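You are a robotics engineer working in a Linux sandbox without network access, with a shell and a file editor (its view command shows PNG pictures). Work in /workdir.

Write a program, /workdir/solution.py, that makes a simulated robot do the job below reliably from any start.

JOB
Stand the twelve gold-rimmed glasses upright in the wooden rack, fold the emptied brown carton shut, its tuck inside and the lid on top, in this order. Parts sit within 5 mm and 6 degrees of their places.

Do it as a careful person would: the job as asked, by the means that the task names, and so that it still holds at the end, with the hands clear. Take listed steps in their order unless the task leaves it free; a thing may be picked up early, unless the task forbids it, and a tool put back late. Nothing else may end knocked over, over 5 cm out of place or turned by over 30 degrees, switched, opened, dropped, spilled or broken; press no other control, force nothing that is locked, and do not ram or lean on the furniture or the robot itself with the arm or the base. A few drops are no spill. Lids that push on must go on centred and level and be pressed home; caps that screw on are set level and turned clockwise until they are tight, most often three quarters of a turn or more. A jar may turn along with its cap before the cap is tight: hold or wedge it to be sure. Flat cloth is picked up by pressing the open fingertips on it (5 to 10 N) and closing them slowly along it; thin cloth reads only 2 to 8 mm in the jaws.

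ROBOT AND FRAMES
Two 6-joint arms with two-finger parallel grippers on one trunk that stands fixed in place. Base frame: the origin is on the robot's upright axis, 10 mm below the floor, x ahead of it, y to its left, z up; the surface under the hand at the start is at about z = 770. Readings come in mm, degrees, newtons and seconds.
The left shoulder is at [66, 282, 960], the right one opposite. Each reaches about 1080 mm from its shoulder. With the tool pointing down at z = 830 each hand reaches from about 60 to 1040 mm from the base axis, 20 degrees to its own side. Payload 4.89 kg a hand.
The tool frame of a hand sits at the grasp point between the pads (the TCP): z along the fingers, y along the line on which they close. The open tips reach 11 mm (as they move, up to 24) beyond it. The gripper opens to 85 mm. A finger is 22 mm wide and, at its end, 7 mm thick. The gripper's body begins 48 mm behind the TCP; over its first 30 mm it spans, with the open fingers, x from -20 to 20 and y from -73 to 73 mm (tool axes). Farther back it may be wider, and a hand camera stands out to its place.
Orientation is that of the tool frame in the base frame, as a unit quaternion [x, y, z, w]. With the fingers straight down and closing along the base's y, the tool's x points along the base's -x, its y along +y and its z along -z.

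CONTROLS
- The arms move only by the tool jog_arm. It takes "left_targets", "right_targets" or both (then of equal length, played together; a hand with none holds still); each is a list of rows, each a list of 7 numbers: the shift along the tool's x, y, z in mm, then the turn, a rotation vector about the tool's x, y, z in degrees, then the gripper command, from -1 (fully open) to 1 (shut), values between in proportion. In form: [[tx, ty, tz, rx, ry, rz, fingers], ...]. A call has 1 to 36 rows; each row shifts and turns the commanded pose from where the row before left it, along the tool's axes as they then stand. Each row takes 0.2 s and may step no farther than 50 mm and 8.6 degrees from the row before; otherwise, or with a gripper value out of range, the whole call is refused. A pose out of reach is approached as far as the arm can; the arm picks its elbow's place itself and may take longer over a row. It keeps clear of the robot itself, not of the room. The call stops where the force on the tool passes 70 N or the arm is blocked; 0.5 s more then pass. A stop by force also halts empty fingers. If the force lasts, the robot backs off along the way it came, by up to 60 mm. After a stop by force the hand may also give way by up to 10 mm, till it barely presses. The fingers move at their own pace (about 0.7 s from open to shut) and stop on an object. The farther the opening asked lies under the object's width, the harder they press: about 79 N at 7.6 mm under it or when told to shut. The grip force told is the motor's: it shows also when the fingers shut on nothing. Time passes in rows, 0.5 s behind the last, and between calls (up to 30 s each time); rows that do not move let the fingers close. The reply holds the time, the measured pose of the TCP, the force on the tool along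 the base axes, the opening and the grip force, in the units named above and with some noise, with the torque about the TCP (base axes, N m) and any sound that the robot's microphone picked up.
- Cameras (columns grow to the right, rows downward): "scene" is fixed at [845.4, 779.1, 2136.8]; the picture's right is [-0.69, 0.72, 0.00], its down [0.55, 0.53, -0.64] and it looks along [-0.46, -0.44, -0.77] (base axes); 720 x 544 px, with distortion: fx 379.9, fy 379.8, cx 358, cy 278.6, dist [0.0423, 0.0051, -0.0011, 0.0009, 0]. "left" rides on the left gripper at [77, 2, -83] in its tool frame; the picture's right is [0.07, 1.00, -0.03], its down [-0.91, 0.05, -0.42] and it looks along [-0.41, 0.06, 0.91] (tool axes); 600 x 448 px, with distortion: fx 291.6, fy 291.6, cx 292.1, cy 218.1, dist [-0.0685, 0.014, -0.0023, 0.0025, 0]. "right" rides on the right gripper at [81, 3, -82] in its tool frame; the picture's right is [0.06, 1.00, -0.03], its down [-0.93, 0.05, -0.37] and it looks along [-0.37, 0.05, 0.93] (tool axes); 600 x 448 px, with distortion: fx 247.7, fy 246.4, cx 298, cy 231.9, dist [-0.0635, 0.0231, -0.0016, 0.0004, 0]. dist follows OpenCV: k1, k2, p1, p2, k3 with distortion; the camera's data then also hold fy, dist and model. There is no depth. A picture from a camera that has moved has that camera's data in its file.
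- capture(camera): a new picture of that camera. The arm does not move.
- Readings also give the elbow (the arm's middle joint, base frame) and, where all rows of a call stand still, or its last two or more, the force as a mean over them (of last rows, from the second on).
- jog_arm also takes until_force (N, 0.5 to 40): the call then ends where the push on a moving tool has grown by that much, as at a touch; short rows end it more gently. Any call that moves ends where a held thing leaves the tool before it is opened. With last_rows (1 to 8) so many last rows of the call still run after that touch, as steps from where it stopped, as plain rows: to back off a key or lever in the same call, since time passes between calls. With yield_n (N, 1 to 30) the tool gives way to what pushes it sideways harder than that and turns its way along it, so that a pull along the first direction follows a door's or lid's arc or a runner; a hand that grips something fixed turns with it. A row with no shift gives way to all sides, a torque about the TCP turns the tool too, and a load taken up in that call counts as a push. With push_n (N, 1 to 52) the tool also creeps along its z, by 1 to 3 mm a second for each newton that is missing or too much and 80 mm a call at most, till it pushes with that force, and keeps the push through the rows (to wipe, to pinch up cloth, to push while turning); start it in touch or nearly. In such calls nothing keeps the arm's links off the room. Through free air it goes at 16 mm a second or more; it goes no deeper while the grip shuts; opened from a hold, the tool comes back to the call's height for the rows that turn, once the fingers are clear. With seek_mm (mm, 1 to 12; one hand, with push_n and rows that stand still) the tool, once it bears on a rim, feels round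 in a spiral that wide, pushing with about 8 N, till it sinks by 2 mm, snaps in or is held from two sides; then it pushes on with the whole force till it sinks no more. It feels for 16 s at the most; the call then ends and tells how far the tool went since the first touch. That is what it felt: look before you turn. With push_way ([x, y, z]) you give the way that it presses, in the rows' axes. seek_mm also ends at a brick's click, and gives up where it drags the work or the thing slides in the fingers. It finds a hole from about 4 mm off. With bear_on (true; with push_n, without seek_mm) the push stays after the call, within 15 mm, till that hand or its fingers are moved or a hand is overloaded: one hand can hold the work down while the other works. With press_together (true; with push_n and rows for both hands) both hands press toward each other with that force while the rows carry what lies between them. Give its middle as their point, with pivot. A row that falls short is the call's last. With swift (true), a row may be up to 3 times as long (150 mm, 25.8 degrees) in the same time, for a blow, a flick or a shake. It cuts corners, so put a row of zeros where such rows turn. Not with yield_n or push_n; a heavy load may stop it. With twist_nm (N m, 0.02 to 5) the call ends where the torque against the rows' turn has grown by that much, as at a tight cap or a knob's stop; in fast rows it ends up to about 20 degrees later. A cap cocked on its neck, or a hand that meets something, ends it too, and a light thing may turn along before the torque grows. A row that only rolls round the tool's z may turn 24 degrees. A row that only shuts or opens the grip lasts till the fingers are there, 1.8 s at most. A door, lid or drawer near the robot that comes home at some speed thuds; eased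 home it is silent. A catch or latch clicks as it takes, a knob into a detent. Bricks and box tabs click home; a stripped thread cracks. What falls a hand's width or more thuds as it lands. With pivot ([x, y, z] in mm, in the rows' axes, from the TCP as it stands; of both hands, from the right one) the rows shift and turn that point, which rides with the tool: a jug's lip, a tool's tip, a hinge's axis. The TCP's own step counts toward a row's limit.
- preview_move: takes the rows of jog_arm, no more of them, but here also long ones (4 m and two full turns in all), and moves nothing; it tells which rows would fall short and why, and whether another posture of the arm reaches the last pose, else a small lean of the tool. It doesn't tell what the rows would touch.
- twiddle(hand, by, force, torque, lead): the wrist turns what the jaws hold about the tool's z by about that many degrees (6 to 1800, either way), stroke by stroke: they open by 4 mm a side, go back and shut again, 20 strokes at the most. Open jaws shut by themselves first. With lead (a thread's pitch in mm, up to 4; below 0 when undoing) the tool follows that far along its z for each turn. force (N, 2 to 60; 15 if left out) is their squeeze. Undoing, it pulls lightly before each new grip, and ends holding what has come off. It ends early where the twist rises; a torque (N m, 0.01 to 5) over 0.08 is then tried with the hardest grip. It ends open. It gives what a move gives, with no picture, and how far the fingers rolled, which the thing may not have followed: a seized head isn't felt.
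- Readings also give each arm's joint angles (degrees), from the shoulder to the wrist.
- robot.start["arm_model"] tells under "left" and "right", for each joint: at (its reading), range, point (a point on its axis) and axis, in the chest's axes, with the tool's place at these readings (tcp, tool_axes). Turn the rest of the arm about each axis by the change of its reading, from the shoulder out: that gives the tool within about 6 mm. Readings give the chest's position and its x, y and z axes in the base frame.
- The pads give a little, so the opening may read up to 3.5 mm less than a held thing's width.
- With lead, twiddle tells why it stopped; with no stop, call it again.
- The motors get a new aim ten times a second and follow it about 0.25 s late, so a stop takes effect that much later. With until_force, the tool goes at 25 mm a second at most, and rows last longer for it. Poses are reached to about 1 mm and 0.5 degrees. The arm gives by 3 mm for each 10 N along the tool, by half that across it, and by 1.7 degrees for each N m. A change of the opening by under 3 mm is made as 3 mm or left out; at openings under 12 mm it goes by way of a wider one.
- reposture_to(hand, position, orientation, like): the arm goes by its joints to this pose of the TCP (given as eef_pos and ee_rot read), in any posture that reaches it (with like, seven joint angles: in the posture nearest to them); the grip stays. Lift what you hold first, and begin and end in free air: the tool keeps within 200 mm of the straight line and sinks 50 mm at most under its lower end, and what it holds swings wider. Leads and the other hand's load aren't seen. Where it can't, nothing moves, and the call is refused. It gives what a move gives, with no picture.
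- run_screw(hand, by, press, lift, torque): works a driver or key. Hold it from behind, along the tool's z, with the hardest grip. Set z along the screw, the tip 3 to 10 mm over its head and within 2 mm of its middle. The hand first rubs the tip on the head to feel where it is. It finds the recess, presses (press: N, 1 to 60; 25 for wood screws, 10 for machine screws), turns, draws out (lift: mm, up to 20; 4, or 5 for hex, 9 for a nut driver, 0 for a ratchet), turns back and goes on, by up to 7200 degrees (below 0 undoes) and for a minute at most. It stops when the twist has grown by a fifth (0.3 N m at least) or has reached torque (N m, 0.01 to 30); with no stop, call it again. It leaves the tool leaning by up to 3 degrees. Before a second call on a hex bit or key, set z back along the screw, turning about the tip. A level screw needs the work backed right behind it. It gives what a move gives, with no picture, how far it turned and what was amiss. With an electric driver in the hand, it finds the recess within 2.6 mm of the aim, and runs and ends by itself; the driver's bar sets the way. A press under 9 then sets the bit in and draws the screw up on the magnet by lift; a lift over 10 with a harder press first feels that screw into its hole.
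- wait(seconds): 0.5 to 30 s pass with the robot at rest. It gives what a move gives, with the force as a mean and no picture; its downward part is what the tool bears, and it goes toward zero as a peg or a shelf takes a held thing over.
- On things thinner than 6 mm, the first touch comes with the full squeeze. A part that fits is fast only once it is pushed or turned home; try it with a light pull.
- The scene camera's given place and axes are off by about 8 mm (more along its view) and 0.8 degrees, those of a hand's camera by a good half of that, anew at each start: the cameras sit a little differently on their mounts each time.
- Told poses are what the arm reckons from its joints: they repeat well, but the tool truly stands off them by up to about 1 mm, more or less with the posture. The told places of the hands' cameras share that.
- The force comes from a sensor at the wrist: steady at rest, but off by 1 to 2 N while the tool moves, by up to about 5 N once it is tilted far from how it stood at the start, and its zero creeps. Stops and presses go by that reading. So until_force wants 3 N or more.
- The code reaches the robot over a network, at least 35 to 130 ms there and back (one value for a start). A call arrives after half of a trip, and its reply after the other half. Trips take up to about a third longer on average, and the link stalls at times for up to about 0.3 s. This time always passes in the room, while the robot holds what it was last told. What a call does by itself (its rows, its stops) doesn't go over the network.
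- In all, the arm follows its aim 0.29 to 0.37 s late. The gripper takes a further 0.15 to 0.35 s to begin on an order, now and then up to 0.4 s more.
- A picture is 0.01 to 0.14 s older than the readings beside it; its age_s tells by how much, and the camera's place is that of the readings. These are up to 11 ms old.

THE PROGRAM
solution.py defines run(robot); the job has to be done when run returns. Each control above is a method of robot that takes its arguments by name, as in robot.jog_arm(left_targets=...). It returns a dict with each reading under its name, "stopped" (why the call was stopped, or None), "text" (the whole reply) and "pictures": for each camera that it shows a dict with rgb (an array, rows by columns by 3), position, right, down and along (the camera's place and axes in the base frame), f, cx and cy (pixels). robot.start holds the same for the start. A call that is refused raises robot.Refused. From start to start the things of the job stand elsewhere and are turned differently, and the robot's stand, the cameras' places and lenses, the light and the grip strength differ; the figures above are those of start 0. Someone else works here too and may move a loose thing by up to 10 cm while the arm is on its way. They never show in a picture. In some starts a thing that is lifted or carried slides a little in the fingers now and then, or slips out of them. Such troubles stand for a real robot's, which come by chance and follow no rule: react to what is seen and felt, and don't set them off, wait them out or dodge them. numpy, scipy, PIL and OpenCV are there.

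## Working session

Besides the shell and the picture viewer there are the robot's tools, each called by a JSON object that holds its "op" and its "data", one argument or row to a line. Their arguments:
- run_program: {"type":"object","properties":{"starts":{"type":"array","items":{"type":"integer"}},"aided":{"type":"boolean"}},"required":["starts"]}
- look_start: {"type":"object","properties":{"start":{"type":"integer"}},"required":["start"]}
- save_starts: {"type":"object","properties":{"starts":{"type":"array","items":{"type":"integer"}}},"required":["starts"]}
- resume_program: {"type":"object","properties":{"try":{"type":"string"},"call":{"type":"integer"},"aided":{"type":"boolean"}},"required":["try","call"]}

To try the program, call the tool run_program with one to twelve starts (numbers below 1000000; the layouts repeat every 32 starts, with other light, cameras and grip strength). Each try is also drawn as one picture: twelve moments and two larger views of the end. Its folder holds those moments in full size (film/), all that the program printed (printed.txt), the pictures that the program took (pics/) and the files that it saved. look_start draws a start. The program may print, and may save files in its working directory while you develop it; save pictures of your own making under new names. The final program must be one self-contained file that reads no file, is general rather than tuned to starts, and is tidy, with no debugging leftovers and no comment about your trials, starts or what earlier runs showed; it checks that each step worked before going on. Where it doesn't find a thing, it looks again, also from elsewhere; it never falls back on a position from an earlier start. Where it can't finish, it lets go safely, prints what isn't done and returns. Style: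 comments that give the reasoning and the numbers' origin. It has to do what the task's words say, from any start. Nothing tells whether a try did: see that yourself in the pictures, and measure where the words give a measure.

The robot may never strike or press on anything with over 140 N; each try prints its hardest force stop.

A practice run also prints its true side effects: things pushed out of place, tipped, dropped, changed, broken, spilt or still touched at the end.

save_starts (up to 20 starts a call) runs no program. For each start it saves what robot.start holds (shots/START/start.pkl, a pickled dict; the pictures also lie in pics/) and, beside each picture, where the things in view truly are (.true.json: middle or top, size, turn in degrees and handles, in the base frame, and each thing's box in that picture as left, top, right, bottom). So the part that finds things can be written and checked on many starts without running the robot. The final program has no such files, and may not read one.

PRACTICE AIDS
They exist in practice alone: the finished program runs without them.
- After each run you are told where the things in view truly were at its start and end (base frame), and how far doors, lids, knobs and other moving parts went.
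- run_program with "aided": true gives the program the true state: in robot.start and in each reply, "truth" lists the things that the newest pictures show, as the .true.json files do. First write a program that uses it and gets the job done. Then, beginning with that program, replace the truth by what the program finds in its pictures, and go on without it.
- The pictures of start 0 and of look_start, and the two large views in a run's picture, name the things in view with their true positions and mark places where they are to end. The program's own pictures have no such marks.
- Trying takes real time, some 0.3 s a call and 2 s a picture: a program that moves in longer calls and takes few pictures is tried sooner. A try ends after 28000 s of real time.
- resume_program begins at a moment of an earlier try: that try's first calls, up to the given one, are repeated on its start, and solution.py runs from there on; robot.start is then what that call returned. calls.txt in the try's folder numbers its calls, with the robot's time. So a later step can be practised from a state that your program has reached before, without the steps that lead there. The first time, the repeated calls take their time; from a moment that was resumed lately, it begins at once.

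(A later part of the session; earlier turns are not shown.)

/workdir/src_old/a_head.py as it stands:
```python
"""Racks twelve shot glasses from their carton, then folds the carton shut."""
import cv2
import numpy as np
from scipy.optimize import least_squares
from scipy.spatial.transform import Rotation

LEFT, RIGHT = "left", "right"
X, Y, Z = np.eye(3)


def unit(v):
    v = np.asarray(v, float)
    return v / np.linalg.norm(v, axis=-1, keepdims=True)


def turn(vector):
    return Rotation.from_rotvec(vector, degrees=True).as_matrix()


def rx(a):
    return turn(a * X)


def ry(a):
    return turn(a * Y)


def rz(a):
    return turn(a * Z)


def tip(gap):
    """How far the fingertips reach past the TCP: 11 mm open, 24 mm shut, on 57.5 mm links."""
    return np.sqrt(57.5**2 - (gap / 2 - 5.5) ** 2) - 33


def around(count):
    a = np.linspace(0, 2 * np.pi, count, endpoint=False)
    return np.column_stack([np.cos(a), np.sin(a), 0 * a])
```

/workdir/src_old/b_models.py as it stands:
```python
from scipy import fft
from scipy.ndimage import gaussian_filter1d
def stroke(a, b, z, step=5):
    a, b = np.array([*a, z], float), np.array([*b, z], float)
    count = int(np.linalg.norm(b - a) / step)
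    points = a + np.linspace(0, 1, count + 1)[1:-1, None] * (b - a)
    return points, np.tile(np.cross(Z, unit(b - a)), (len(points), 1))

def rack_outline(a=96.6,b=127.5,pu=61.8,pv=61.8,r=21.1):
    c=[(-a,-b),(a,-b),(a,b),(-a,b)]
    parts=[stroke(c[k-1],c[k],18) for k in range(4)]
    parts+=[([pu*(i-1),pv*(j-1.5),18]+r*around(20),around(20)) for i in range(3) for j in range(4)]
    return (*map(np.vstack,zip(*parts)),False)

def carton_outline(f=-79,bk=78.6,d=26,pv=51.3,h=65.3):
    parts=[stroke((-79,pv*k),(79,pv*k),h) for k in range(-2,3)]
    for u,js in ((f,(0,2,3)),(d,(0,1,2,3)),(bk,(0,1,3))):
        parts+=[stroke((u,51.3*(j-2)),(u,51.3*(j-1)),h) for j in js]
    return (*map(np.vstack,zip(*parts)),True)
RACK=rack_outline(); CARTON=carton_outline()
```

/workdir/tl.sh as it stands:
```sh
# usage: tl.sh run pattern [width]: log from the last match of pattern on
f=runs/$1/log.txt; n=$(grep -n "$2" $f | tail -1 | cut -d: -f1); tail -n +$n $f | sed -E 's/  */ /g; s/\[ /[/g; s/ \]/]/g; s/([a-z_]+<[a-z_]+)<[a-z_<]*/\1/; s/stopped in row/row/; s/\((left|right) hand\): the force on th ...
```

View /workdir/v/a.png

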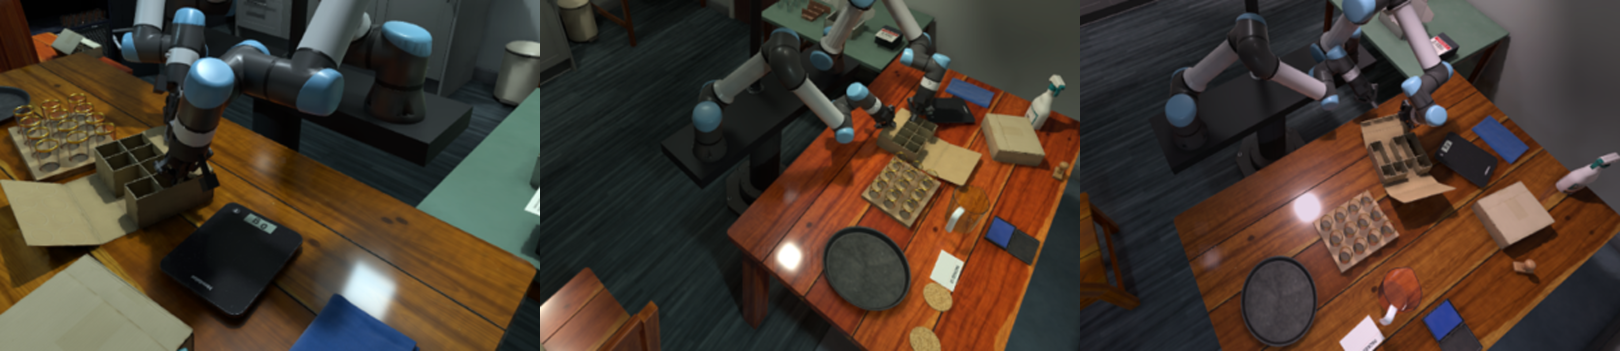

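{"op": "resume_program", "data": {
  "try": "070_start34",
  "call": 260,
  "aided": true
}}

```text
start 34: the program ran to its end; ended at 631 s after 21 calls; force stops 0; side effects: dozen carton flap is still touched; picture: runs/071_start34/film.png
truly, at the start (base frame, mm): wooden glass rack middle [736.0, -100.0, 765.0], turned -101.0 degrees; gold-rimmed shot glass middle [898.0, 244.0, 791.0], turned -101.0 degrees; gold-rimmed shot glass middle [888.0, 190.0, 791.0], turned -101.0 degrees; gold-rimmed shot glass middle [877.0, 136.0, 791.0], turned -101.0 degrees; gold-rimmed shot glass middle [867.0, 83.0, 791.0], turned -101.0 degrees; gold-rimmed shot glass middle [843.0, 255.0, 791.0], turned -101.0 degrees; gold-rimmed shot glass middle [833.0, 201.0, 791.0], turned -101.0 degrees; gold-rimmed shot glass middle [822.0, 147.0, 791.0], turned -101.0 degrees; gold-rimmed shot glass middle [812.0, 93.0, 791.0], turned -101.0 degrees; gold-rimmed shot glass middle [788.0, 265.0, 791.0], turned -101.0 degrees; gold-rimmed shot glass middle [777.0, 212.0, 791.0], turned -101.0 degrees; gold-rimmed shot glass middle [767.0, 158.0, 791.0], turned -101.0 degrees; gold-rimmed shot glass middle [756.0, 104.0, 791.0], turned -101.0 degrees; brown carton middle [827.0, 174.0, 790.0], turned -101.0 degrees; kitchen scale tare button middle [639.0, 383.0, 774.0], slid to -0.0 (shut 0.0, open 2.0); brown carton slotted tuck middle [626.0, 213.0, 768.0], turned to 40.0 degrees (shut 0.0, open 80.0)
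truly, at the end (base frame, mm): wooden glass rack middle [736.0, -100.0, 765.0], turned -101.0 degrees; gold-rimmed shot glass middle [742.0, -66.0, 798.0], turned -101.0 degrees; gold-rimmed shot glass middle [716.0, -198.0, 798.0], turned 40.0 degrees; gold-rimmed shot glass middle [650.0, -183.0, 798.0], turned -100.0 degrees; gold-rimmed shot glass middle [730.0, -132.0, 798.0], turned 37.0 degrees; gold-rimmed shot glass middle [780.0, -210.0, 798.0], turned 39.0 degrees; gold-rimmed shot glass middle [667.0, -120.0, 798.0], turned -100.0 degrees; gold-rimmed shot glass middle [795.0, -146.0, 798.0], turned 41.0 degrees; gold-rimmed shot glass middle [755.0, -2.0, 798.0], turned -101.0 degrees; gold-rimmed shot glass middle [689.0, 11.0, 798.0], turned -101.0 degrees; gold-rimmed shot glass middle [808.0, -81.0, 798.0], turned 39.0 degrees; gold-rimmed shot glass middle [678.0, -53.0, 798.0], turned -99.0 degrees; gold-rimmed shot glass middle [820.0, -16.0, 798.0], turned 38.0 degrees; brown carton middle [688.0, 182.0, 790.0], turned -102.0 degrees; brown carton top flap middle [630.0, 193.0, 827.0], turned to -0.0 degrees (shut 0.0, open 100.0); brown carton slotted tuck middle [658.0, 188.0, 817.0], turned to 0.6 degrees (shut 0.0, open 80.0)
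truly, parts that move: kitchen scale tare button slides from 0 (shut) to 2 (open) mm: -0 at the start, -0 to -0 on the way, -0 at the end; brown carton slotted tuck turns from 0 (shut) to 80 (open) degrees: 40 at the start, 0.2 to 40.2 on the way, 0.6 at the end; brown carton lid turns from 0 (shut) to 100 (open) degrees: 60 at the start, 60 to 60.5 on the way, 60.5 at the end; brown carton front wall turns from 0 (shut) to 90 (open) degrees: 90 at the start, 90 to 90 on the way, 90 at the end; brown carton back wall turns from 0 (shut) to 90 (open) degrees: 40.2 at the start, 40.2 to 42.1 on the way, 42.1 at the end; brown carton top flap turns from 0 (shut) to 100 (open) degrees: 87.5 at the start, -0 to 90.5 on the way, -0 at the end
```

```bash
cd /workdir && sh tl.sh 071_start34 c263 120 | head -12; python3 dv.py .75 3 071_start34 1 2 3; for s in 33 36 42; do echo $s; grep "check_hold\|feel<stand_in.*stopped\|rim stands<stand" runs/070_start$s/log.txt | sed -E 's/  */ /g; s/.*check_hold.* off/H/; s/.*rim stands.*//; s/^c[0-9]+ (.).*/\1/' | tr '\n' ' ' | sed 's/H/\n/g'; done
```

```text
c263 l t612 arrive [714.6 175.2 990.5] e [-0.9 0.3 -7.9] F [-0.5 0.4 -0.6] gap 0.0 thud 
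c264 l t615 look [914.5 225.9 997.7] e [1.4 -0.7 -0.7] F [-0.4 -0.2 -0.4] gap 0.0 
c265 CAP 1 left look C[688,181,790]-102/0 tflap=-0.0 stuck=0.6
c266 l t617 look [913.1 226.5 905.1] e [0. -0.1 1.4] F [-0.5 -0.6 -1.4] gap 0.0 
c267 CAP 2 left look C[688,181,790]-102/0 tflap=-0.0 stuck=0.6
c268 l t619 look [904.5 228.5 909.9] e [-0.7 0.2 -0.6] F [0.1 -0.7 -1.3] gap 0.0 
c269 CAP 3 left look C[688,181,790]-102/0 tflap=-0.0 stuck=0.6
c270 l t621 look [866.2 236.6 928.3] e [-0.2 0.4 -0.4] F [0. -0.6 -0.9] gap 0.0 
c271 CAP 4 left look C[688,181,790]-102/0 tflap=-0.0 stuck=0.6
c272 l t622 look [823.7 244.6 929.1] e [0.1 -0.4 0.] F [-0.2 -0.2 -1.] gap 0.0 
c273 CAP 5 left look C[688,182,790]-102/0 tflap=-0.0 stuck=0.6
c274 l t624 look [784.1 253.2 910.5] e [0.7 -0.1 -0.1] F [-0.7 -0.7 -0.6] gap 0.0 
33

 [ 0.3 0.7 -0.1] tilt [ 1.3 2.2 -0. ] q1.00 l  
 [ 1.1 0.2 -1.1] tilt [ 0.3 1.3 -0. ] q1.00 l  
 [ 1.6 0.7 -0.2] tilt [-0.8 2.3 -0.1] q1.00 l  
 [ 1.1 -0.3 -0.2] tilt [ 0. 4.2 -0.2] q1.00 l  
 [ 0.3 0.9 -0.3] tilt [0.6 0.6 0. ] q1.00 l  
 [ 0.7 1.1 -0.1] tilt [ 1.2 -0.6 -0. ] q1.00 l  
 [-2.2 -1.4 1.1] tilt [ 0.9 1.1 -0. ] q0.96 r  
 [-2.4 -2. 1.4] tilt [ 1.2 -0. -0. ] q1.00 r  
 [-1.9 -0.8 -1.5] tilt [-0.3 -0.4 -0. ] q0.99 r  
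 [-1.2 0.1 -0.2] tilt [-0.1 -0.6 -0. ] q1.00 r  
 [-3.2 -2. -0. ] tilt [ 1.2 0.6 -0. ] q0.99 r r r r r  
 [-3.1 -1.8 -0.2] tilt [1.4 0.3 0. ] q1.00 r r r r r  36

 [ 1.6 -0.5 -1.9] tilt [-3.5 0.6 -0.1] q1.00 l l  
 [ 1.1 0.3 -1.1] tilt [-2.8 -3. -0.2] q1.00 l l  
 [ 0.5 -0.3 -1.3] tilt [-2.4 -0.5 -0.1] q1.00 l  
 [ 0.7 0.6 -1.1] tilt [-1.5 -2.1 -0. ] q1.00 l  
 [ 0.7 -0.3 -1.9] tilt [-2.4 -0.4 -0.1] q1.00 l  
 [ 1.5 -0.1 -2.1] tilt [-2.8 -1.9 -0.1] q1.00 l  
 [ 1.1 1.1 -1.1] tilt [ 0.8 -0.6 -0. ] q1.00 r  
 [ 1.7 1.6 -1.4] tilt [ 0.8 -0.3 -0. ] q1.00 r  
 [ 0.1 0.2 -1.2] tilt [ 0.7 0.6 -0. ] q1.00 r  
 [ 0.4 0.5 -0.9] tilt [ 1.6 -0.6 -0. ] q1.00 r  
 [ 0. -0.1 -2.4] tilt [ 1.1 -0.5 -0. ] q1.00 r  
 [ 0.6 0.1 -2.7] tilt [ 0.9 -0.9 -0. ] q1.00 r  42

 [ 2.1 2.1 -2. ] tilt [-5.2 -6.4 -0.6] q1.00 l l l l l l l l l  
 [ 0.7 0.4 -0.7] tilt [-2.2 0.2 -0. ] q0.99 l  
 [ 0.3 -0.3 -0.7] tilt [ 1. 1.2 -0. ] q1.00 l  
 [ 1.2 -0.1 -1. ] tilt [-2.4 -0.5 -0.1] q1.00 l  
 [ 1.4 -0.1 -1.3] tilt [-3.1 -0.6 -0.1] q1.00 l  
 [ 0.9 0.1 -0.8] tilt [-1.1 -0.1 -0. ] q1.00 l  
 [ 1.5 2.1 -2.1] tilt [ 0.5 -0.1 -0. ] q1.00 r  
 [-0.6 -0.2 -2.2] tilt [ 1.2 -0.6 -0. ] q1.00 r  
 [-0.7 0.3 -0.5] tilt [-0.1 -4.8 -0.3] q1.00 r r r  
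 [ 0.6 1.8 -1. ] tilt [0.7 0.3 0. ] q0.96 r  
 [-0.1 -1.1 0.6] tilt [-7.1 -3.8 -0.6] q1.00 r r r r r r r r  
 [-0.1 -1.4 -0.4] tilt [-2.3 1.2 -0.1] q0.94 r  
 [-0.5 0.1 -0.7] tilt [ 1.7 -0. -0. ] q1.00 r  
 [ 0. 0.7 -1.5] tilt [ 1.9 -2. -0.1] q1.00 r  
```

View /workdir/v/a.png

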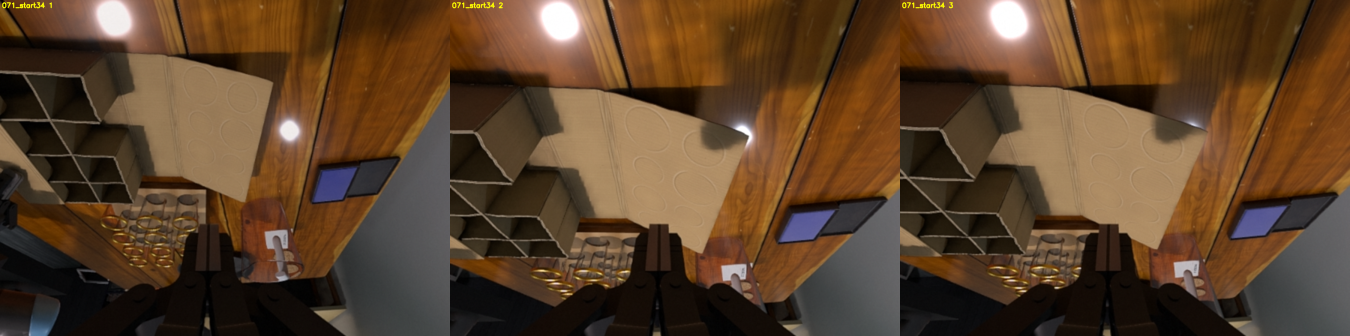

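```bash
cd /workdir && ls src && wc -l src/* && cat build.py && cat src/a_head.py src/b_models.py
```

```text
a_head.py
b_models.py
c_vision.py
d_hands.py
e_scene.py
f_glasses.py
g_carton.py
h_job.py
z_debug.py
   76 src/a_head.py
   79 src/b_models.py
  215 src/c_vision.py
  166 src/d_hands.py
   91 src/e_scene.py
  187 src/f_glasses.py
  111 src/g_carton.py
  153 src/h_job.py
   71 src/z_debug.py
 1149 total
# usage: build.py [final | dev | resume RUN CALL 'python statements using job']
import sys,glob,pickle
mode=sys.argv[1] if len(sys.argv)>1 else 'dev'
parts=sorted(glob.glob('/workdir/src/[a-y]_*.py'))+([] if mode=='final' else ['/workdir/src/z_debug.py'])
s='\n\n'.join(open(p).read() for p in parts)
if mode=='resume':
    run,call,code=sys.argv[2],int(sys.argv[3]),sys.argv[4]
    st=open(f'/workdir/runs/{run}/state{call:04d}.pkl','rb').read()
    body='\n'.join('        '+l for l in code.split('\n'))
    s+=f'\ndef run(robot):\n    job=_restore(robot,pickle.loads({st!r}),{call})\n    try:\n{body}\n    except Trouble as t: print("Trouble",t)\n'
if mode=='dev' and len(sys.argv)>2: s+='\n'+open(sys.argv[2]).read()
compile(s,'solution.py','exec'); open('/workdir/solution.py','w').write(s)
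"""Stands twelve shot glasses from their carton in the rack, then folds the carton shut.

1. The hand cameras find rack and carton by their outlines; several views give their size, the
   table's height and how each camera sits on its mount.
2. The left hand racks the upright glasses, holding them from inside. It hands the upturned ones
   to the right hand, which turns them over.
3. Both hands fold the carton: front wall and flap with the tuck inside, then the lid on top.
4. The card has no catch and springs open when let go, so the rack is stood on the lid as a weight.

Units are mm, degrees and newtons. A thing's own axes are u (away from the robot), v (to the left)
and w (up from what it stands on). Its measures are those at size 1, taken from camera views and by
touch; the size that is found, the same for all three kinds of things, scales them.
"""
import copy
import itertools
import re

import cv2
import numpy as np
from scipy import fft
from scipy.ndimage import gaussian_filter1d
from scipy.optimize import least_squares
from scipy.spatial.transform import Rotation

X, Y, Z = np.eye(3)
DOWN = np.diag([-1.0, 1, -1])  # Fingers down, closing along the base's y.
TABLE = 770  # As told, to within 2 cm: it only starts the search.


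class Trouble(Exception):
    """A step has not worked."""


class Slipped(Trouble):
    """A hand has missed or lost what it was to hold."""


def unit(v):
    v = np.asarray(v, float)
    return v / np.linalg.norm(v, axis=-1, keepdims=True)


def apart(a, b):
    """The distance between two points, seen from above."""
    return np.hypot(a[0] - b[0], a[1] - b[1])


def at_height(point, z):
    return np.array([point[0], point[1], z])


def turn(vector):
    return Rotation.from_rotvec(vector, degrees=True).as_matrix()


def rx(angle):
    return turn(angle * X)


def ry(angle):
    return turn(angle * Y)


def rz(angle):
    return turn(angle * Z)


def around(count):
    """Points on the level unit circle."""
    a = np.linspace(0, 2 * np.pi, count, endpoint=False)
    return np.column_stack([np.cos(a), np.sin(a), 0 * a])


def tip(gap):
    """How far the fingertips reach past the TCP: 11 mm open, 24 mm shut, on 57.5 mm links."""
    return np.sqrt(57.5**2 - (gap / 2 - 5.5) ** 2) - 33
# ---------------------------------------------------------------------------------- the things

SEATS = list(itertools.product(range(3), range(4)))  # Row and column of a cell or a pocket.
GLASS_HEIGHT, GLASS_RIM, GLASS_FOOT = 63.3, 45.8, 39.0  # The foot's width is taken 11 mm up.
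RACK_HALF, RACK_TOP, POCKET_DEPTH = (96.6, 127.5), 18.0, 10.0
CARTON_HALF, CARTON_TOP, CELL_WIDTH = (81.5, 103.6), 65.3, 51.3
FRONT_WALL, FLAP, BACK_WALL = 66.0, 53.0, 68.0  # From crease to crease.
FLAP_TOP, LID_TOP = 69.0, 71.0  # Heights when shut.


def pocket(seat):
    """The middle of a pocket's mouth, in the rack's axes."""
    return np.array([61.8 * (seat[0] - 1), 61.8 * (seat[1] - 1.5), RACK_TOP])


def cell(seat):
    """The top of a glass in a cell, in the carton's axes; it is level with the dividers."""
    return np.array([52.8 * (seat[0] - 1), CELL_WIDTH * (seat[1] - 1.5), CARTON_TOP])


def stroke(start, end, height):
    """Points 5 mm apart on a level line, and their normals, to the left of it."""
    a, b = np.array([*start, height], float), np.array([*end, height], float)
    points = np.linspace(a, b, int(np.linalg.norm(b - a) / 5) + 1)[1:-1]
    return points, np.tile(np.cross(Z, unit(b - a)), (len(points), 1))


class Thing:
    """Something that stands level and is known by the outline of its top."""

    def __init__(self, place, yaw, size):
        self.place, self.yaw, self.size = np.array(place, float), yaw, size

    def at(self, local):
        return self.place + self.size * np.asarray(local, float) @ rz(self.yaw).T

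    def local(self, point):
        return (point - self.place) @ rz(self.yaw) / self.size

    def corners(self):
        return self.at([[i * self.half[0], j * self.half[1], 0] for i in (-1, 1) for j in (-1, 1)])

    def edges(self):
        return self.at(self.points), self.normals @ rz(self.yaw).T


def rectangle(half, height):
    """Four strokes with their normals inward."""
    corners = np.array([(-1, -1), (1, -1), (1, 1), (-1, 1)]) * half
    return [stroke(corners[k - 1], corners[k], height) for k in range(4)]


def rack_outline():
    """The board's edge and the pockets' mouths; the normals point to the paler side, the board."""
    mouths = [(pocket(seat) + 21.1 * around(20), around(20)) for seat in SEATS]
    return map(np.vstack, zip(*rectangle(RACK_HALF, RACK_TOP), *mouths))


def carton_outline():
    """The pale cut edges of walls and dividers. Rows 0 and 1 have no divider between them."""
    parts = [stroke((-79, CELL_WIDTH * k), (79, CELL_WIDTH * k), CARTON_TOP) for k in range(-2, 3)]
    for u, columns in ((-79, (0, 2, 3)), (26, (0, 1, 2, 3)), (78.6, (0, 1, 3))):
        parts += [stroke((u, CELL_WIDTH * (j - 2)), (u, CELL_WIDTH * (j - 1)), CARTON_TOP) for j in columns]
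    return map(np.vstack, zip(*parts))


class Rack(Thing):
    name, half, ridged = "rack", RACK_HALF, False
    points, normals = rack_outline()


class Carton(Thing):
    name, half, ridged = "carton", CARTON_HALF, True
    points, normals = carton_outline()


class ShutCarton(Thing):
    name, half, ridged = "shut carton", CARTON_HALF, False
    points, normals = map(np.vstack, zip(*rectangle(CARTON_HALF, (FLAP_TOP + LID_TOP) / 2)))
```

```bash
cd /workdir && cat src/c_vision.py src/d_hands.py
```

```text
# -------------------------------------------------------------------------------------- seeing

PLAIN = 0.65  # A rim scores above this; card, wood and a glass's foot stay below.


class View:
    """A hand camera's picture, with the pose and opening of that hand."""

    def __init__(self, picture, mount, place, tool, gap):
        self.picture, self.mount, self.place, self.tool, self.gap = picture, mount, place, tool, gap
        rgb = picture["rgb"].astype(np.float32)
        # Differences of logarithms don't depend on the light. Board and card hold more blue than
        # the stained table. Gold has less blue to its green than they have, and less red than the table.
        self.pale = np.log(rgb @ np.float32([0, 0.4, 0.6]) + 10)
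        self.gold = np.log(cv2.GaussianBlur(rgb, None, 0.7) + 8) @ np.float32([[-0.1, -1.8], [1, 1.8], [-0.9, 0]])

    def frame(self):
        """The camera's place and axes, put right by the mount's shift and turn."""
        told = np.column_stack([self.picture[k] for k in ("right", "down", "along")])
        return self.picture["position"] + told @ self.mount[:3], told @ turn(self.mount[3:])

    def project(self, points):
        eye, axes = self.frame()
        lens = self.picture
        ray = (points - eye) @ axes
        x, y = np.moveaxis(np.clip(ray[..., :2] / np.maximum(ray[..., 2:], 1), -1.6, 1.6), -1, 0)
        k1, k2, p1, p2, k3 = lens["dist"]
        r = x * x + y * y
        radial = 1 + r * (k1 + r * (k2 + r * k3))
        column = lens["f"] * (x * radial + 2 * p1 * x * y + p2 * (r + 2 * x * x)) + lens["cx"]
        row = lens["fy"] * (y * radial + 2 * p2 * x * y + p1 * (r + 2 * y * y)) + lens["cy"]
        return np.stack([column, row], -1)

    def sample(self, image, points):
        return pick(image, self.project(points).reshape(len(points), -1, 2)).reshape(points.shape[:-1])

    def sees(self, points):
        """Which points lie in the picture and not behind this hand's fingers."""
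        pixels = self.project(points)
        eye, axes = self.frame()
        seen = np.all((pixels > 5) & (pixels < np.array(self.pale.shape[::-1]) - 6), -1)
        seen &= unit(points - eye) @ axes[:, 2] > 0.55
        a, b = (eye - self.place) @ self.tool, (points - self.place) @ self.tool
        for x in (-12, 0, 12):  # Three slices of the 22 mm fingers, whose links spread 35 mm back.
            t = (a[0] - x) / np.maximum(a[0] - b[..., 0], 1e-6)
            side = np.abs(a[1] + t * (b[..., 1] - a[1])) - self.gap / 2
            back = tip(self.gap) - a[2] - t * (b[..., 2] - a[2])
            spread = 0.7 * np.maximum(back - 35, 0)
            seen &= ~((t < 1) & (back > -3) & (side > -3 - spread) & (side < 17 + spread))
        return seen


def pick(image, pixels):
    return cv2.remap(image, pixels.astype(np.float32), None, cv2.INTER_LINEAR, borderMode=cv2.BORDER_REPLICATE)


def solve(residuals, guess):
    """Least squares that pay little heed to residuals well over 0.7 pixels."""
    return guess + least_squares(lambda step: residuals(guess + step), np.zeros(len(guess)),
                                 loss="cauchy", f_scale=0.7, ftol=1e-5).x


def search(view, kind, middle, span, yaws, sizes):
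    """The best fit of an outline within span of a point, by correlation on a top view."""
    pitch = 1.6  # About one pixel from 45 cm.
    count = cv2.getOptimalDFTSize(int(2 * span / pitch))
    steps = (np.arange(count) - count // 2) * pitch
    grid = middle + steps[:, None, None] * X + steps[:, None] * Y + np.mean(sizes) * kind.points[0, 2] * Z
    gx, gy = np.gradient(cv2.GaussianBlur(view.sample(view.pale, grid), None, 0.8))
    if kind.ridged:  # A ridge has no sense, so its direction is counted twice round.
        (xx, xy), (_, yy) = np.gradient(gx), np.gradient(gy)
        field = (yy - xx - 2j * xy) * (xx + yy < 0)
    else:
        field = gx + 1j * gy
    field = field * view.sees(grid) / (np.abs(field) + 0.04)  # Direction counts, strength hardly.
    soften = np.exp(-2 * (np.pi * 0.8 * np.fft.fftfreq(count)) ** 2)
    spectrum = fft.fft2(field.astype(np.complex64)) * np.outer(soften, soften).astype(np.float32)
    best, found = -np.inf, None
    for size, yaw in itertools.product(sizes, yaws):
        i, j = np.round(size * kind.points @ rz(yaw).T[:, :2] / pitch).astype(int).T
        pattern = np.zeros((count, count), np.complex64)
        pattern[i, j] = (kind.normals @ rz(yaw).T @ [1, 1j, 0]) ** (2 if kind.ridged else 1)
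        score = fft.ifft2(spectrum * fft.fft2(pattern).conj()).real
        peak = np.unravel_index(score.argmax(), score.shape)
        if score[peak] > best:
            best, found = score[peak], kind(at_height(grid[peak], middle[2]), yaw, size)
    return found


def match(view, thing, reach):
    """The outline points with an edge within reach: their numbers, its pixels and its normals."""
    points, normals = thing.edges()
    offsets = np.arange(-reach - 4, reach + 4.01, 0.25)
    strips = (points[:, None, None] + offsets[:, None, None] * normals[:, None, None]
              + np.array([-1.5, 0, 1.5])[:, None] * np.cross(Z, normals)[:, None, None])
    profile = gaussian_filter1d(view.sample(view.pale, strips).mean(2), 3, axis=1)

    def shifted(mm):
        return np.roll(profile, -int(4 * mm), 1)[:, 16:-16]

    if thing.ridged:
        strength = shifted(0) - (shifted(-2.5) + shifted(2.5)) / 2
    else:  # In logarithms a blurred step would seem to lie toward its dark side.
        profile = np.exp(profile - profile.mean(1, keepdims=True))
        strength = shifted(1) - shifted(-1)
    peak = strength.argmax(1)
    clear = (strength.max(1) > 0.05) & (peak > 0) & (peak < strength.shape[1] - 1)
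    found = np.flatnonzero(view.sees(points) & clear)
    hits = points[found] + offsets[16 + peak[found], None] * normals[found]
    pixels = view.project(hits)
    along = unit(view.project(hits + np.cross(Z, normals[found])) - pixels)
    return found, pixels, along[:, ::-1] * [1, -1]


def misfit(view, thing, matched):
    found, pixels, across = matched
    return np.sum((view.project(thing.at(thing.points[found])) - pixels) * across, 1)


def agreement(view, thing, part=True, reach=1.5):
    """The share of the outline in view, or of a part of it, that the picture bears out."""
    seen = view.sees(thing.edges()[0]) & part
    return seen[match(view, thing, reach)[0]].sum() / max(seen.sum(), 10)


def refine(view, thing, free_size=False):
    """Fits a thing's place and turn to the edges near it; returns how well it then agrees."""
    for reach in (4, 2.5, 1.5):
        matched = match(view, thing, reach)
        if len(matched[0]) < 30:
            return 0.0

        def residuals(v):
            thing.place[:2], thing.yaw = v[:2], v[2]
            if free_size:
                thing.size = v[3] / 100
            return misfit(view, thing, matched)

        residuals(solve(residuals, [*thing.place[:2], thing.yaw, 100 * thing.size][:3 + free_size]))
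    return agreement(view, thing)


def adjust(sightings, rack, carton, mounts):
    """Fits both things, the table's height and the cameras' mounts to many views at once.

    Returns the median misfit in pixels. The mounts are told to about 5 mm and 0.6 degrees.
    """
    def residuals(v):
        rack.place[:2], rack.yaw, carton.place[:2], carton.yaw = v[:2], v[2], v[3:5], v[5]
        rack.place[2] = carton.place[2] = v[6]
        rack.size = carton.size = v[7] / 100
        mounts[0][:], mounts[1][:] = v[8:14], v[14:]
        return np.concatenate([misfit(*s) for s in sightings] + [v[8:] / np.tile([5, 5, 8, 0.6, 0.6, 0.6], 2)])

    v = np.r_[rack.place[:2], rack.yaw, carton.place[:2], carton.yaw, rack.place[2], 100 * rack.size,
              mounts[0], mounts[1]]
    for _ in range(3):
        v = solve(residuals, v)
        error = np.median(np.abs(residuals(v)))
        sightings = [(view, thing, match(view, thing, 2)) for view, thing, _ in sightings]
    return error


def rim_pixels(view, centre, axis, size):
    """Where the middle of a rim's gold band shows, its normals there, and which parts are in view."""
    first = unit(np.cross(axis, [0.8, 0.36, 0.48]))  # Any direction along which no glass lies.
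    circle = around(48) @ np.array([first, np.cross(axis, first), axis])
    facing = circle @ unit(view.frame()[0] - centre)  # The band shows deeper outside than inside.
    pixels = view.project(centre + size * (22.15 * circle - (1.5 + 0.4 * facing[:, None]) * axis))
    along = unit(np.roll(pixels, 1, 0) - np.roll(pixels, -1, 0))
    return pixels, along[:, ::-1] * [1, -1], view.sees(centre + 22 * size * circle)


def find_rim(view, centre, size, spread, axis=Z, held=False):
    """A gold rim within spread of a point: its middle, its axis, and how plain it is (up to 1).

    A glass that stands can only shift on its ground; one that is held may be off by some 5 mm and
    8 degrees every way.
    """
    if view.sees(centre + 22 * size * around(48)).sum() < 12:
        return centre, axis, 0.0
    eye, axes = view.frame()
    play = np.diag([5.0, 5, 5, 8, 8, 8]) if held else 10 * np.eye(2, 6)
    per_mm = view.picture["f"] / ((centre - eye) @ axes[:, 2])
    gold = cv2.GaussianBlur(view.gold, None, 0.6 * per_mm)

    def contrast(pixels, across):
        """How much more golden a ring is than both its sides; the first index runs round it."""
        a, b = (gaussian_filter1d(pick(gold, pixels) - pick(gold, pixels + mm * per_mm * across),
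                                  1.5, axis=0, mode="wrap").max(-1) for mm in (-3.5, 3.5))
        return 0.9 * np.minimum(a, b) + 0.1 * np.maximum(a, b)

    def ring(v):
        v = v @ play
        return rim_pixels(view, centre + v[:3], turn(v[3:]) @ axis, size)

    def plainness(pixels, across, seen):
        return seen @ np.clip(contrast(pixels, across[:, None]) / 0.15, -1, 1) / max(seen.sum(), 12)

    v = np.zeros(len(play))
    pixels, across, seen = ring(v)
    shifts = np.mgrid[-spread:spread + 1, -spread:spread + 1].reshape(2, -1).T
    shifts = shifts[np.linalg.norm(shifts, axis=1) <= spread] @ (axes.T if held else np.eye(3))[:2]
    moved = pixels[:, None] + view.project(centre + shifts) - view.project(centre)
    centre = centre + shifts[plainness(moved, across, seen).argmax()]
    for reach in (3, 2):
        pixels, across, seen = ring(v)
        offsets = np.arange(-reach, reach + 0.1, 0.2) * per_mm
        strength = contrast(pixels[:, None] + offsets[:, None] * across[:, None], across[:, None])
        hits = pixels + offsets[strength.argmax(1), None] * across
        weight = seen * np.clip(strength.max(1) / 0.1, 0, 1) / per_mm * 1.5
        v = solve(lambda v: np.r_[weight * np.sum((ring(v)[0] - hits) * across, 1), 0.7 * v], v)
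    pixels, across, seen = ring(v)
    v = v @ play
    return centre + v[:3], turn(v[3:]) @ axis, plainness(pixels[:, None], across, seen)[0]
# -------------------------------------------------------------------------------------- moving

# The corners of the shut fingertips, in the tool's axes.
FINGERTIPS = np.array([[i * x, j * y, z] for x, y, z in ((11, 6.5, 24), (7.5, 13.5, 18))
                       for i in (-1, 1) for j in (-1, 1)])


def angles(tool):
    """An orientation as its lean from straight down (about x and y) and its twist.

    Moves that are straight in these angles never wind the wrist past its half turn.
    """
    axis = np.cross(-Z, tool[:, 2])
    sine = np.linalg.norm(axis)
    lean = axis / max(sine, 1e-9) * np.degrees(np.arctan2(sine, -tool[2, 2]))
    twist = turn(-lean) @ tool @ DOWN.T
    return np.array([lean[0], lean[1], np.degrees(np.arctan2(twist[1, 0], twist[0, 0]))])


def oriented(lean_x, lean_y, twist):
    return turn([lean_x, lean_y, 0]) @ rz(twist) @ DOWN


def leaning(heading, lean):
    """Fingers that point down and toward a heading, with the camera on their upper side."""
    return rz(heading + 180) @ ry(lean) @ DOWN


class Link:
    """The robot with its latest readings and its two hands."""

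    def __init__(self, robot):
        self.robot, self.reply = robot, dict(robot.start)
        self.left = Hand(self, "left", [500, 300, TABLE + 230], DOWN)
        self.right = Hand(self, "right", [420, -320, TABLE + 230], rz(-90) @ DOWN)

    def call(self, control, **arguments):
        try:
            self.reply.update(getattr(self.robot, control)(**arguments))
        except self.robot.Refused as refusal:
            raise Trouble(f"a move was refused: {refusal}") from refusal
        return self.reply


class Hand:
    """Gathers moves to poses in the base frame as rows, and plays them in as few calls as it can."""

    def __init__(self, link, side, *rest):
        self.link, self.side, self.rest = link, side, rest
        self.rows, self.mount, self.load = [], np.zeros(6), None
        self.gap = float(self.read("finger_gap"))
        self.settle()
        start = link.reply
        picture = start["pictures"][side]
        self.eye = (picture["position"] - self.place) @ self.tool
        self.lens = self.tool.T @ np.column_stack([picture[k] for k in ("right", "down", "along")])
        self.shoulder = np.add(start["chest position"], start["arm_model"][side]["point"][0])

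    def read(self, name):
        return np.array(self.link.reply[f"{self.side}_{name}"], float)

    def measured(self):
        return self.read("eef_pos"), Rotation.from_quat(self.read("ee_rot")).as_matrix()

    def settle(self):
        """Plans on from the measured pose, which takes the arm's error out of short moves."""
        self.place, self.tool = self.measured()
        return self

    def spare(self, place, tool=DOWN):
        """By how much the arm is short of being stretched at a pose, less 12 mm to be safe.

        By the arm model, upper arm and forearm make 817 mm. The wrist lies 255 mm behind the TCP,
        133 mm beside their plane and 100 mm from their end, square to the tool.
        """
        wrist = place - 255 * tool[:, 2] - self.shoulder
        out = np.sqrt(wrist[:2] @ wrist[:2] - 133**2)
        offset = 100 * unit([-tool[2, 2], tool[:2, 2] @ unit(wrist[:2])])
        return 817 - np.linalg.norm([out, wrist[2]] - offset) - 12

    def to(self, place, tool=None, gap=None, step=45, swing=8):
        """Adds a straight move, in rows of at most step mm and swing degrees."""
        self.gap = self.gap if gap is None else gap
        first, last = angles(self.tool), angles(self.tool if tool is None else tool)
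        shift = place - self.place
        for count in itertools.count(max(1, int(np.ceil(np.linalg.norm(shift) / step)))):
            tools = [oriented(*a) for a in np.linspace(first, last, count + 1)]
            turns = Rotation.from_matrix([a.T @ b for a, b in zip(tools, tools[1:])]).as_rotvec(degrees=True)
            if np.linalg.norm(turns, axis=1).max() <= swing:
                break
        fingers = np.clip(1 - self.gap / 42.5, -1, 1)
        self.rows += [np.r_[shift @ a / count, b, fingers].tolist() for a, b in zip(tools, turns)]
        self.place, self.tool = self.place + shift, tools[-1]
        return self

    def by(self, shift, **how):
        return self.to(self.place + shift, **how)

    def rise(self, height, **how):
        return self.by(max(height - self.place[2], 0) * Z, **how)

    def pause(self, rows=1):
        for _ in range(rows):
            self.to(self.place)
        return self

    def fingers(self, gap):
        return self.to(self.place, gap=gap)

    def park(self):
        return self.rise(TABLE + 170).to(*self.rest)

    def aim(self, target, distance, tool):
        """Adds a move that shows a point in the upper part of the picture, clear of the fingers."""
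        place = target - tool @ (self.eye + distance * self.lens @ unit([0, -0.22, 1]))
        inward = unit(at_height(self.shoulder - place, 0))
        return self.to(place + max(20 - self.spare(place, tool), 0) * inward, tool)

    def go(self, **options):
        """Plays the gathered rows. Returns whether a touch that was asked for ended them."""
        rows, self.rows = self.rows, []
        for first in range(0, len(rows), 36):
            part = rows[first:first + 36]
            reply = self.link.call("jog_arm", **{f"{self.side}_targets": part}, **options)
            why = reply["stopped"] or ("a pose was out of reach" if "out of reach" in reply["text"] else "")
            if why:
                row = re.search(r"row (\d+)", why)
                self.gap = 42.5 * (1 - part[min(int(row[1]), len(part)) - 1 if row else -1][6])
                self.link.left.settle()  # A stop resets what both hands were told.
                self.link.right.settle()
                if "as much as was asked" in why:
                    return True
                raise (Slipped if "left the tool" in why else Trouble)(why)
        return False

    def arrive(self):
        self.go()
        return self.settle()

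    def feel(self, shift, force=4, step=3):
        """Moves slowly until something is touched; returns whether it was."""
        self.go()
        return self.by(shift, step=step).go(until_force=force)

    def grip(self, gap):
        """Drives the fingers toward an opening; returns the one at which they stop."""
        self.fingers(gap).go()
        return float(self.read("finger_gap"))

    def bear_down(self, force):
        """Presses straight down, and goes on doing so until this hand is next moved."""
        self.go()
        self.pause(6).go(push_n=force, push_way=(-Z @ self.tool).tolist(), bear_on=True)

    def lowest(self):
        """The measured height of the shut fingertips."""
        place, tool = self.measured()
        return place[2] + np.min(FINGERTIPS @ tool[2])

    def look(self):
        """Ends the gathered moves, in free air, and takes a picture once the hand is still."""
        if self.rows:
            self.pause().go()
        picture = self.link.call("capture", camera=self.side)["pictures"][self.side]
        self.settle()
        return View(picture, self.mount, self.place, self.tool, float(self.read("finger_gap")))
```

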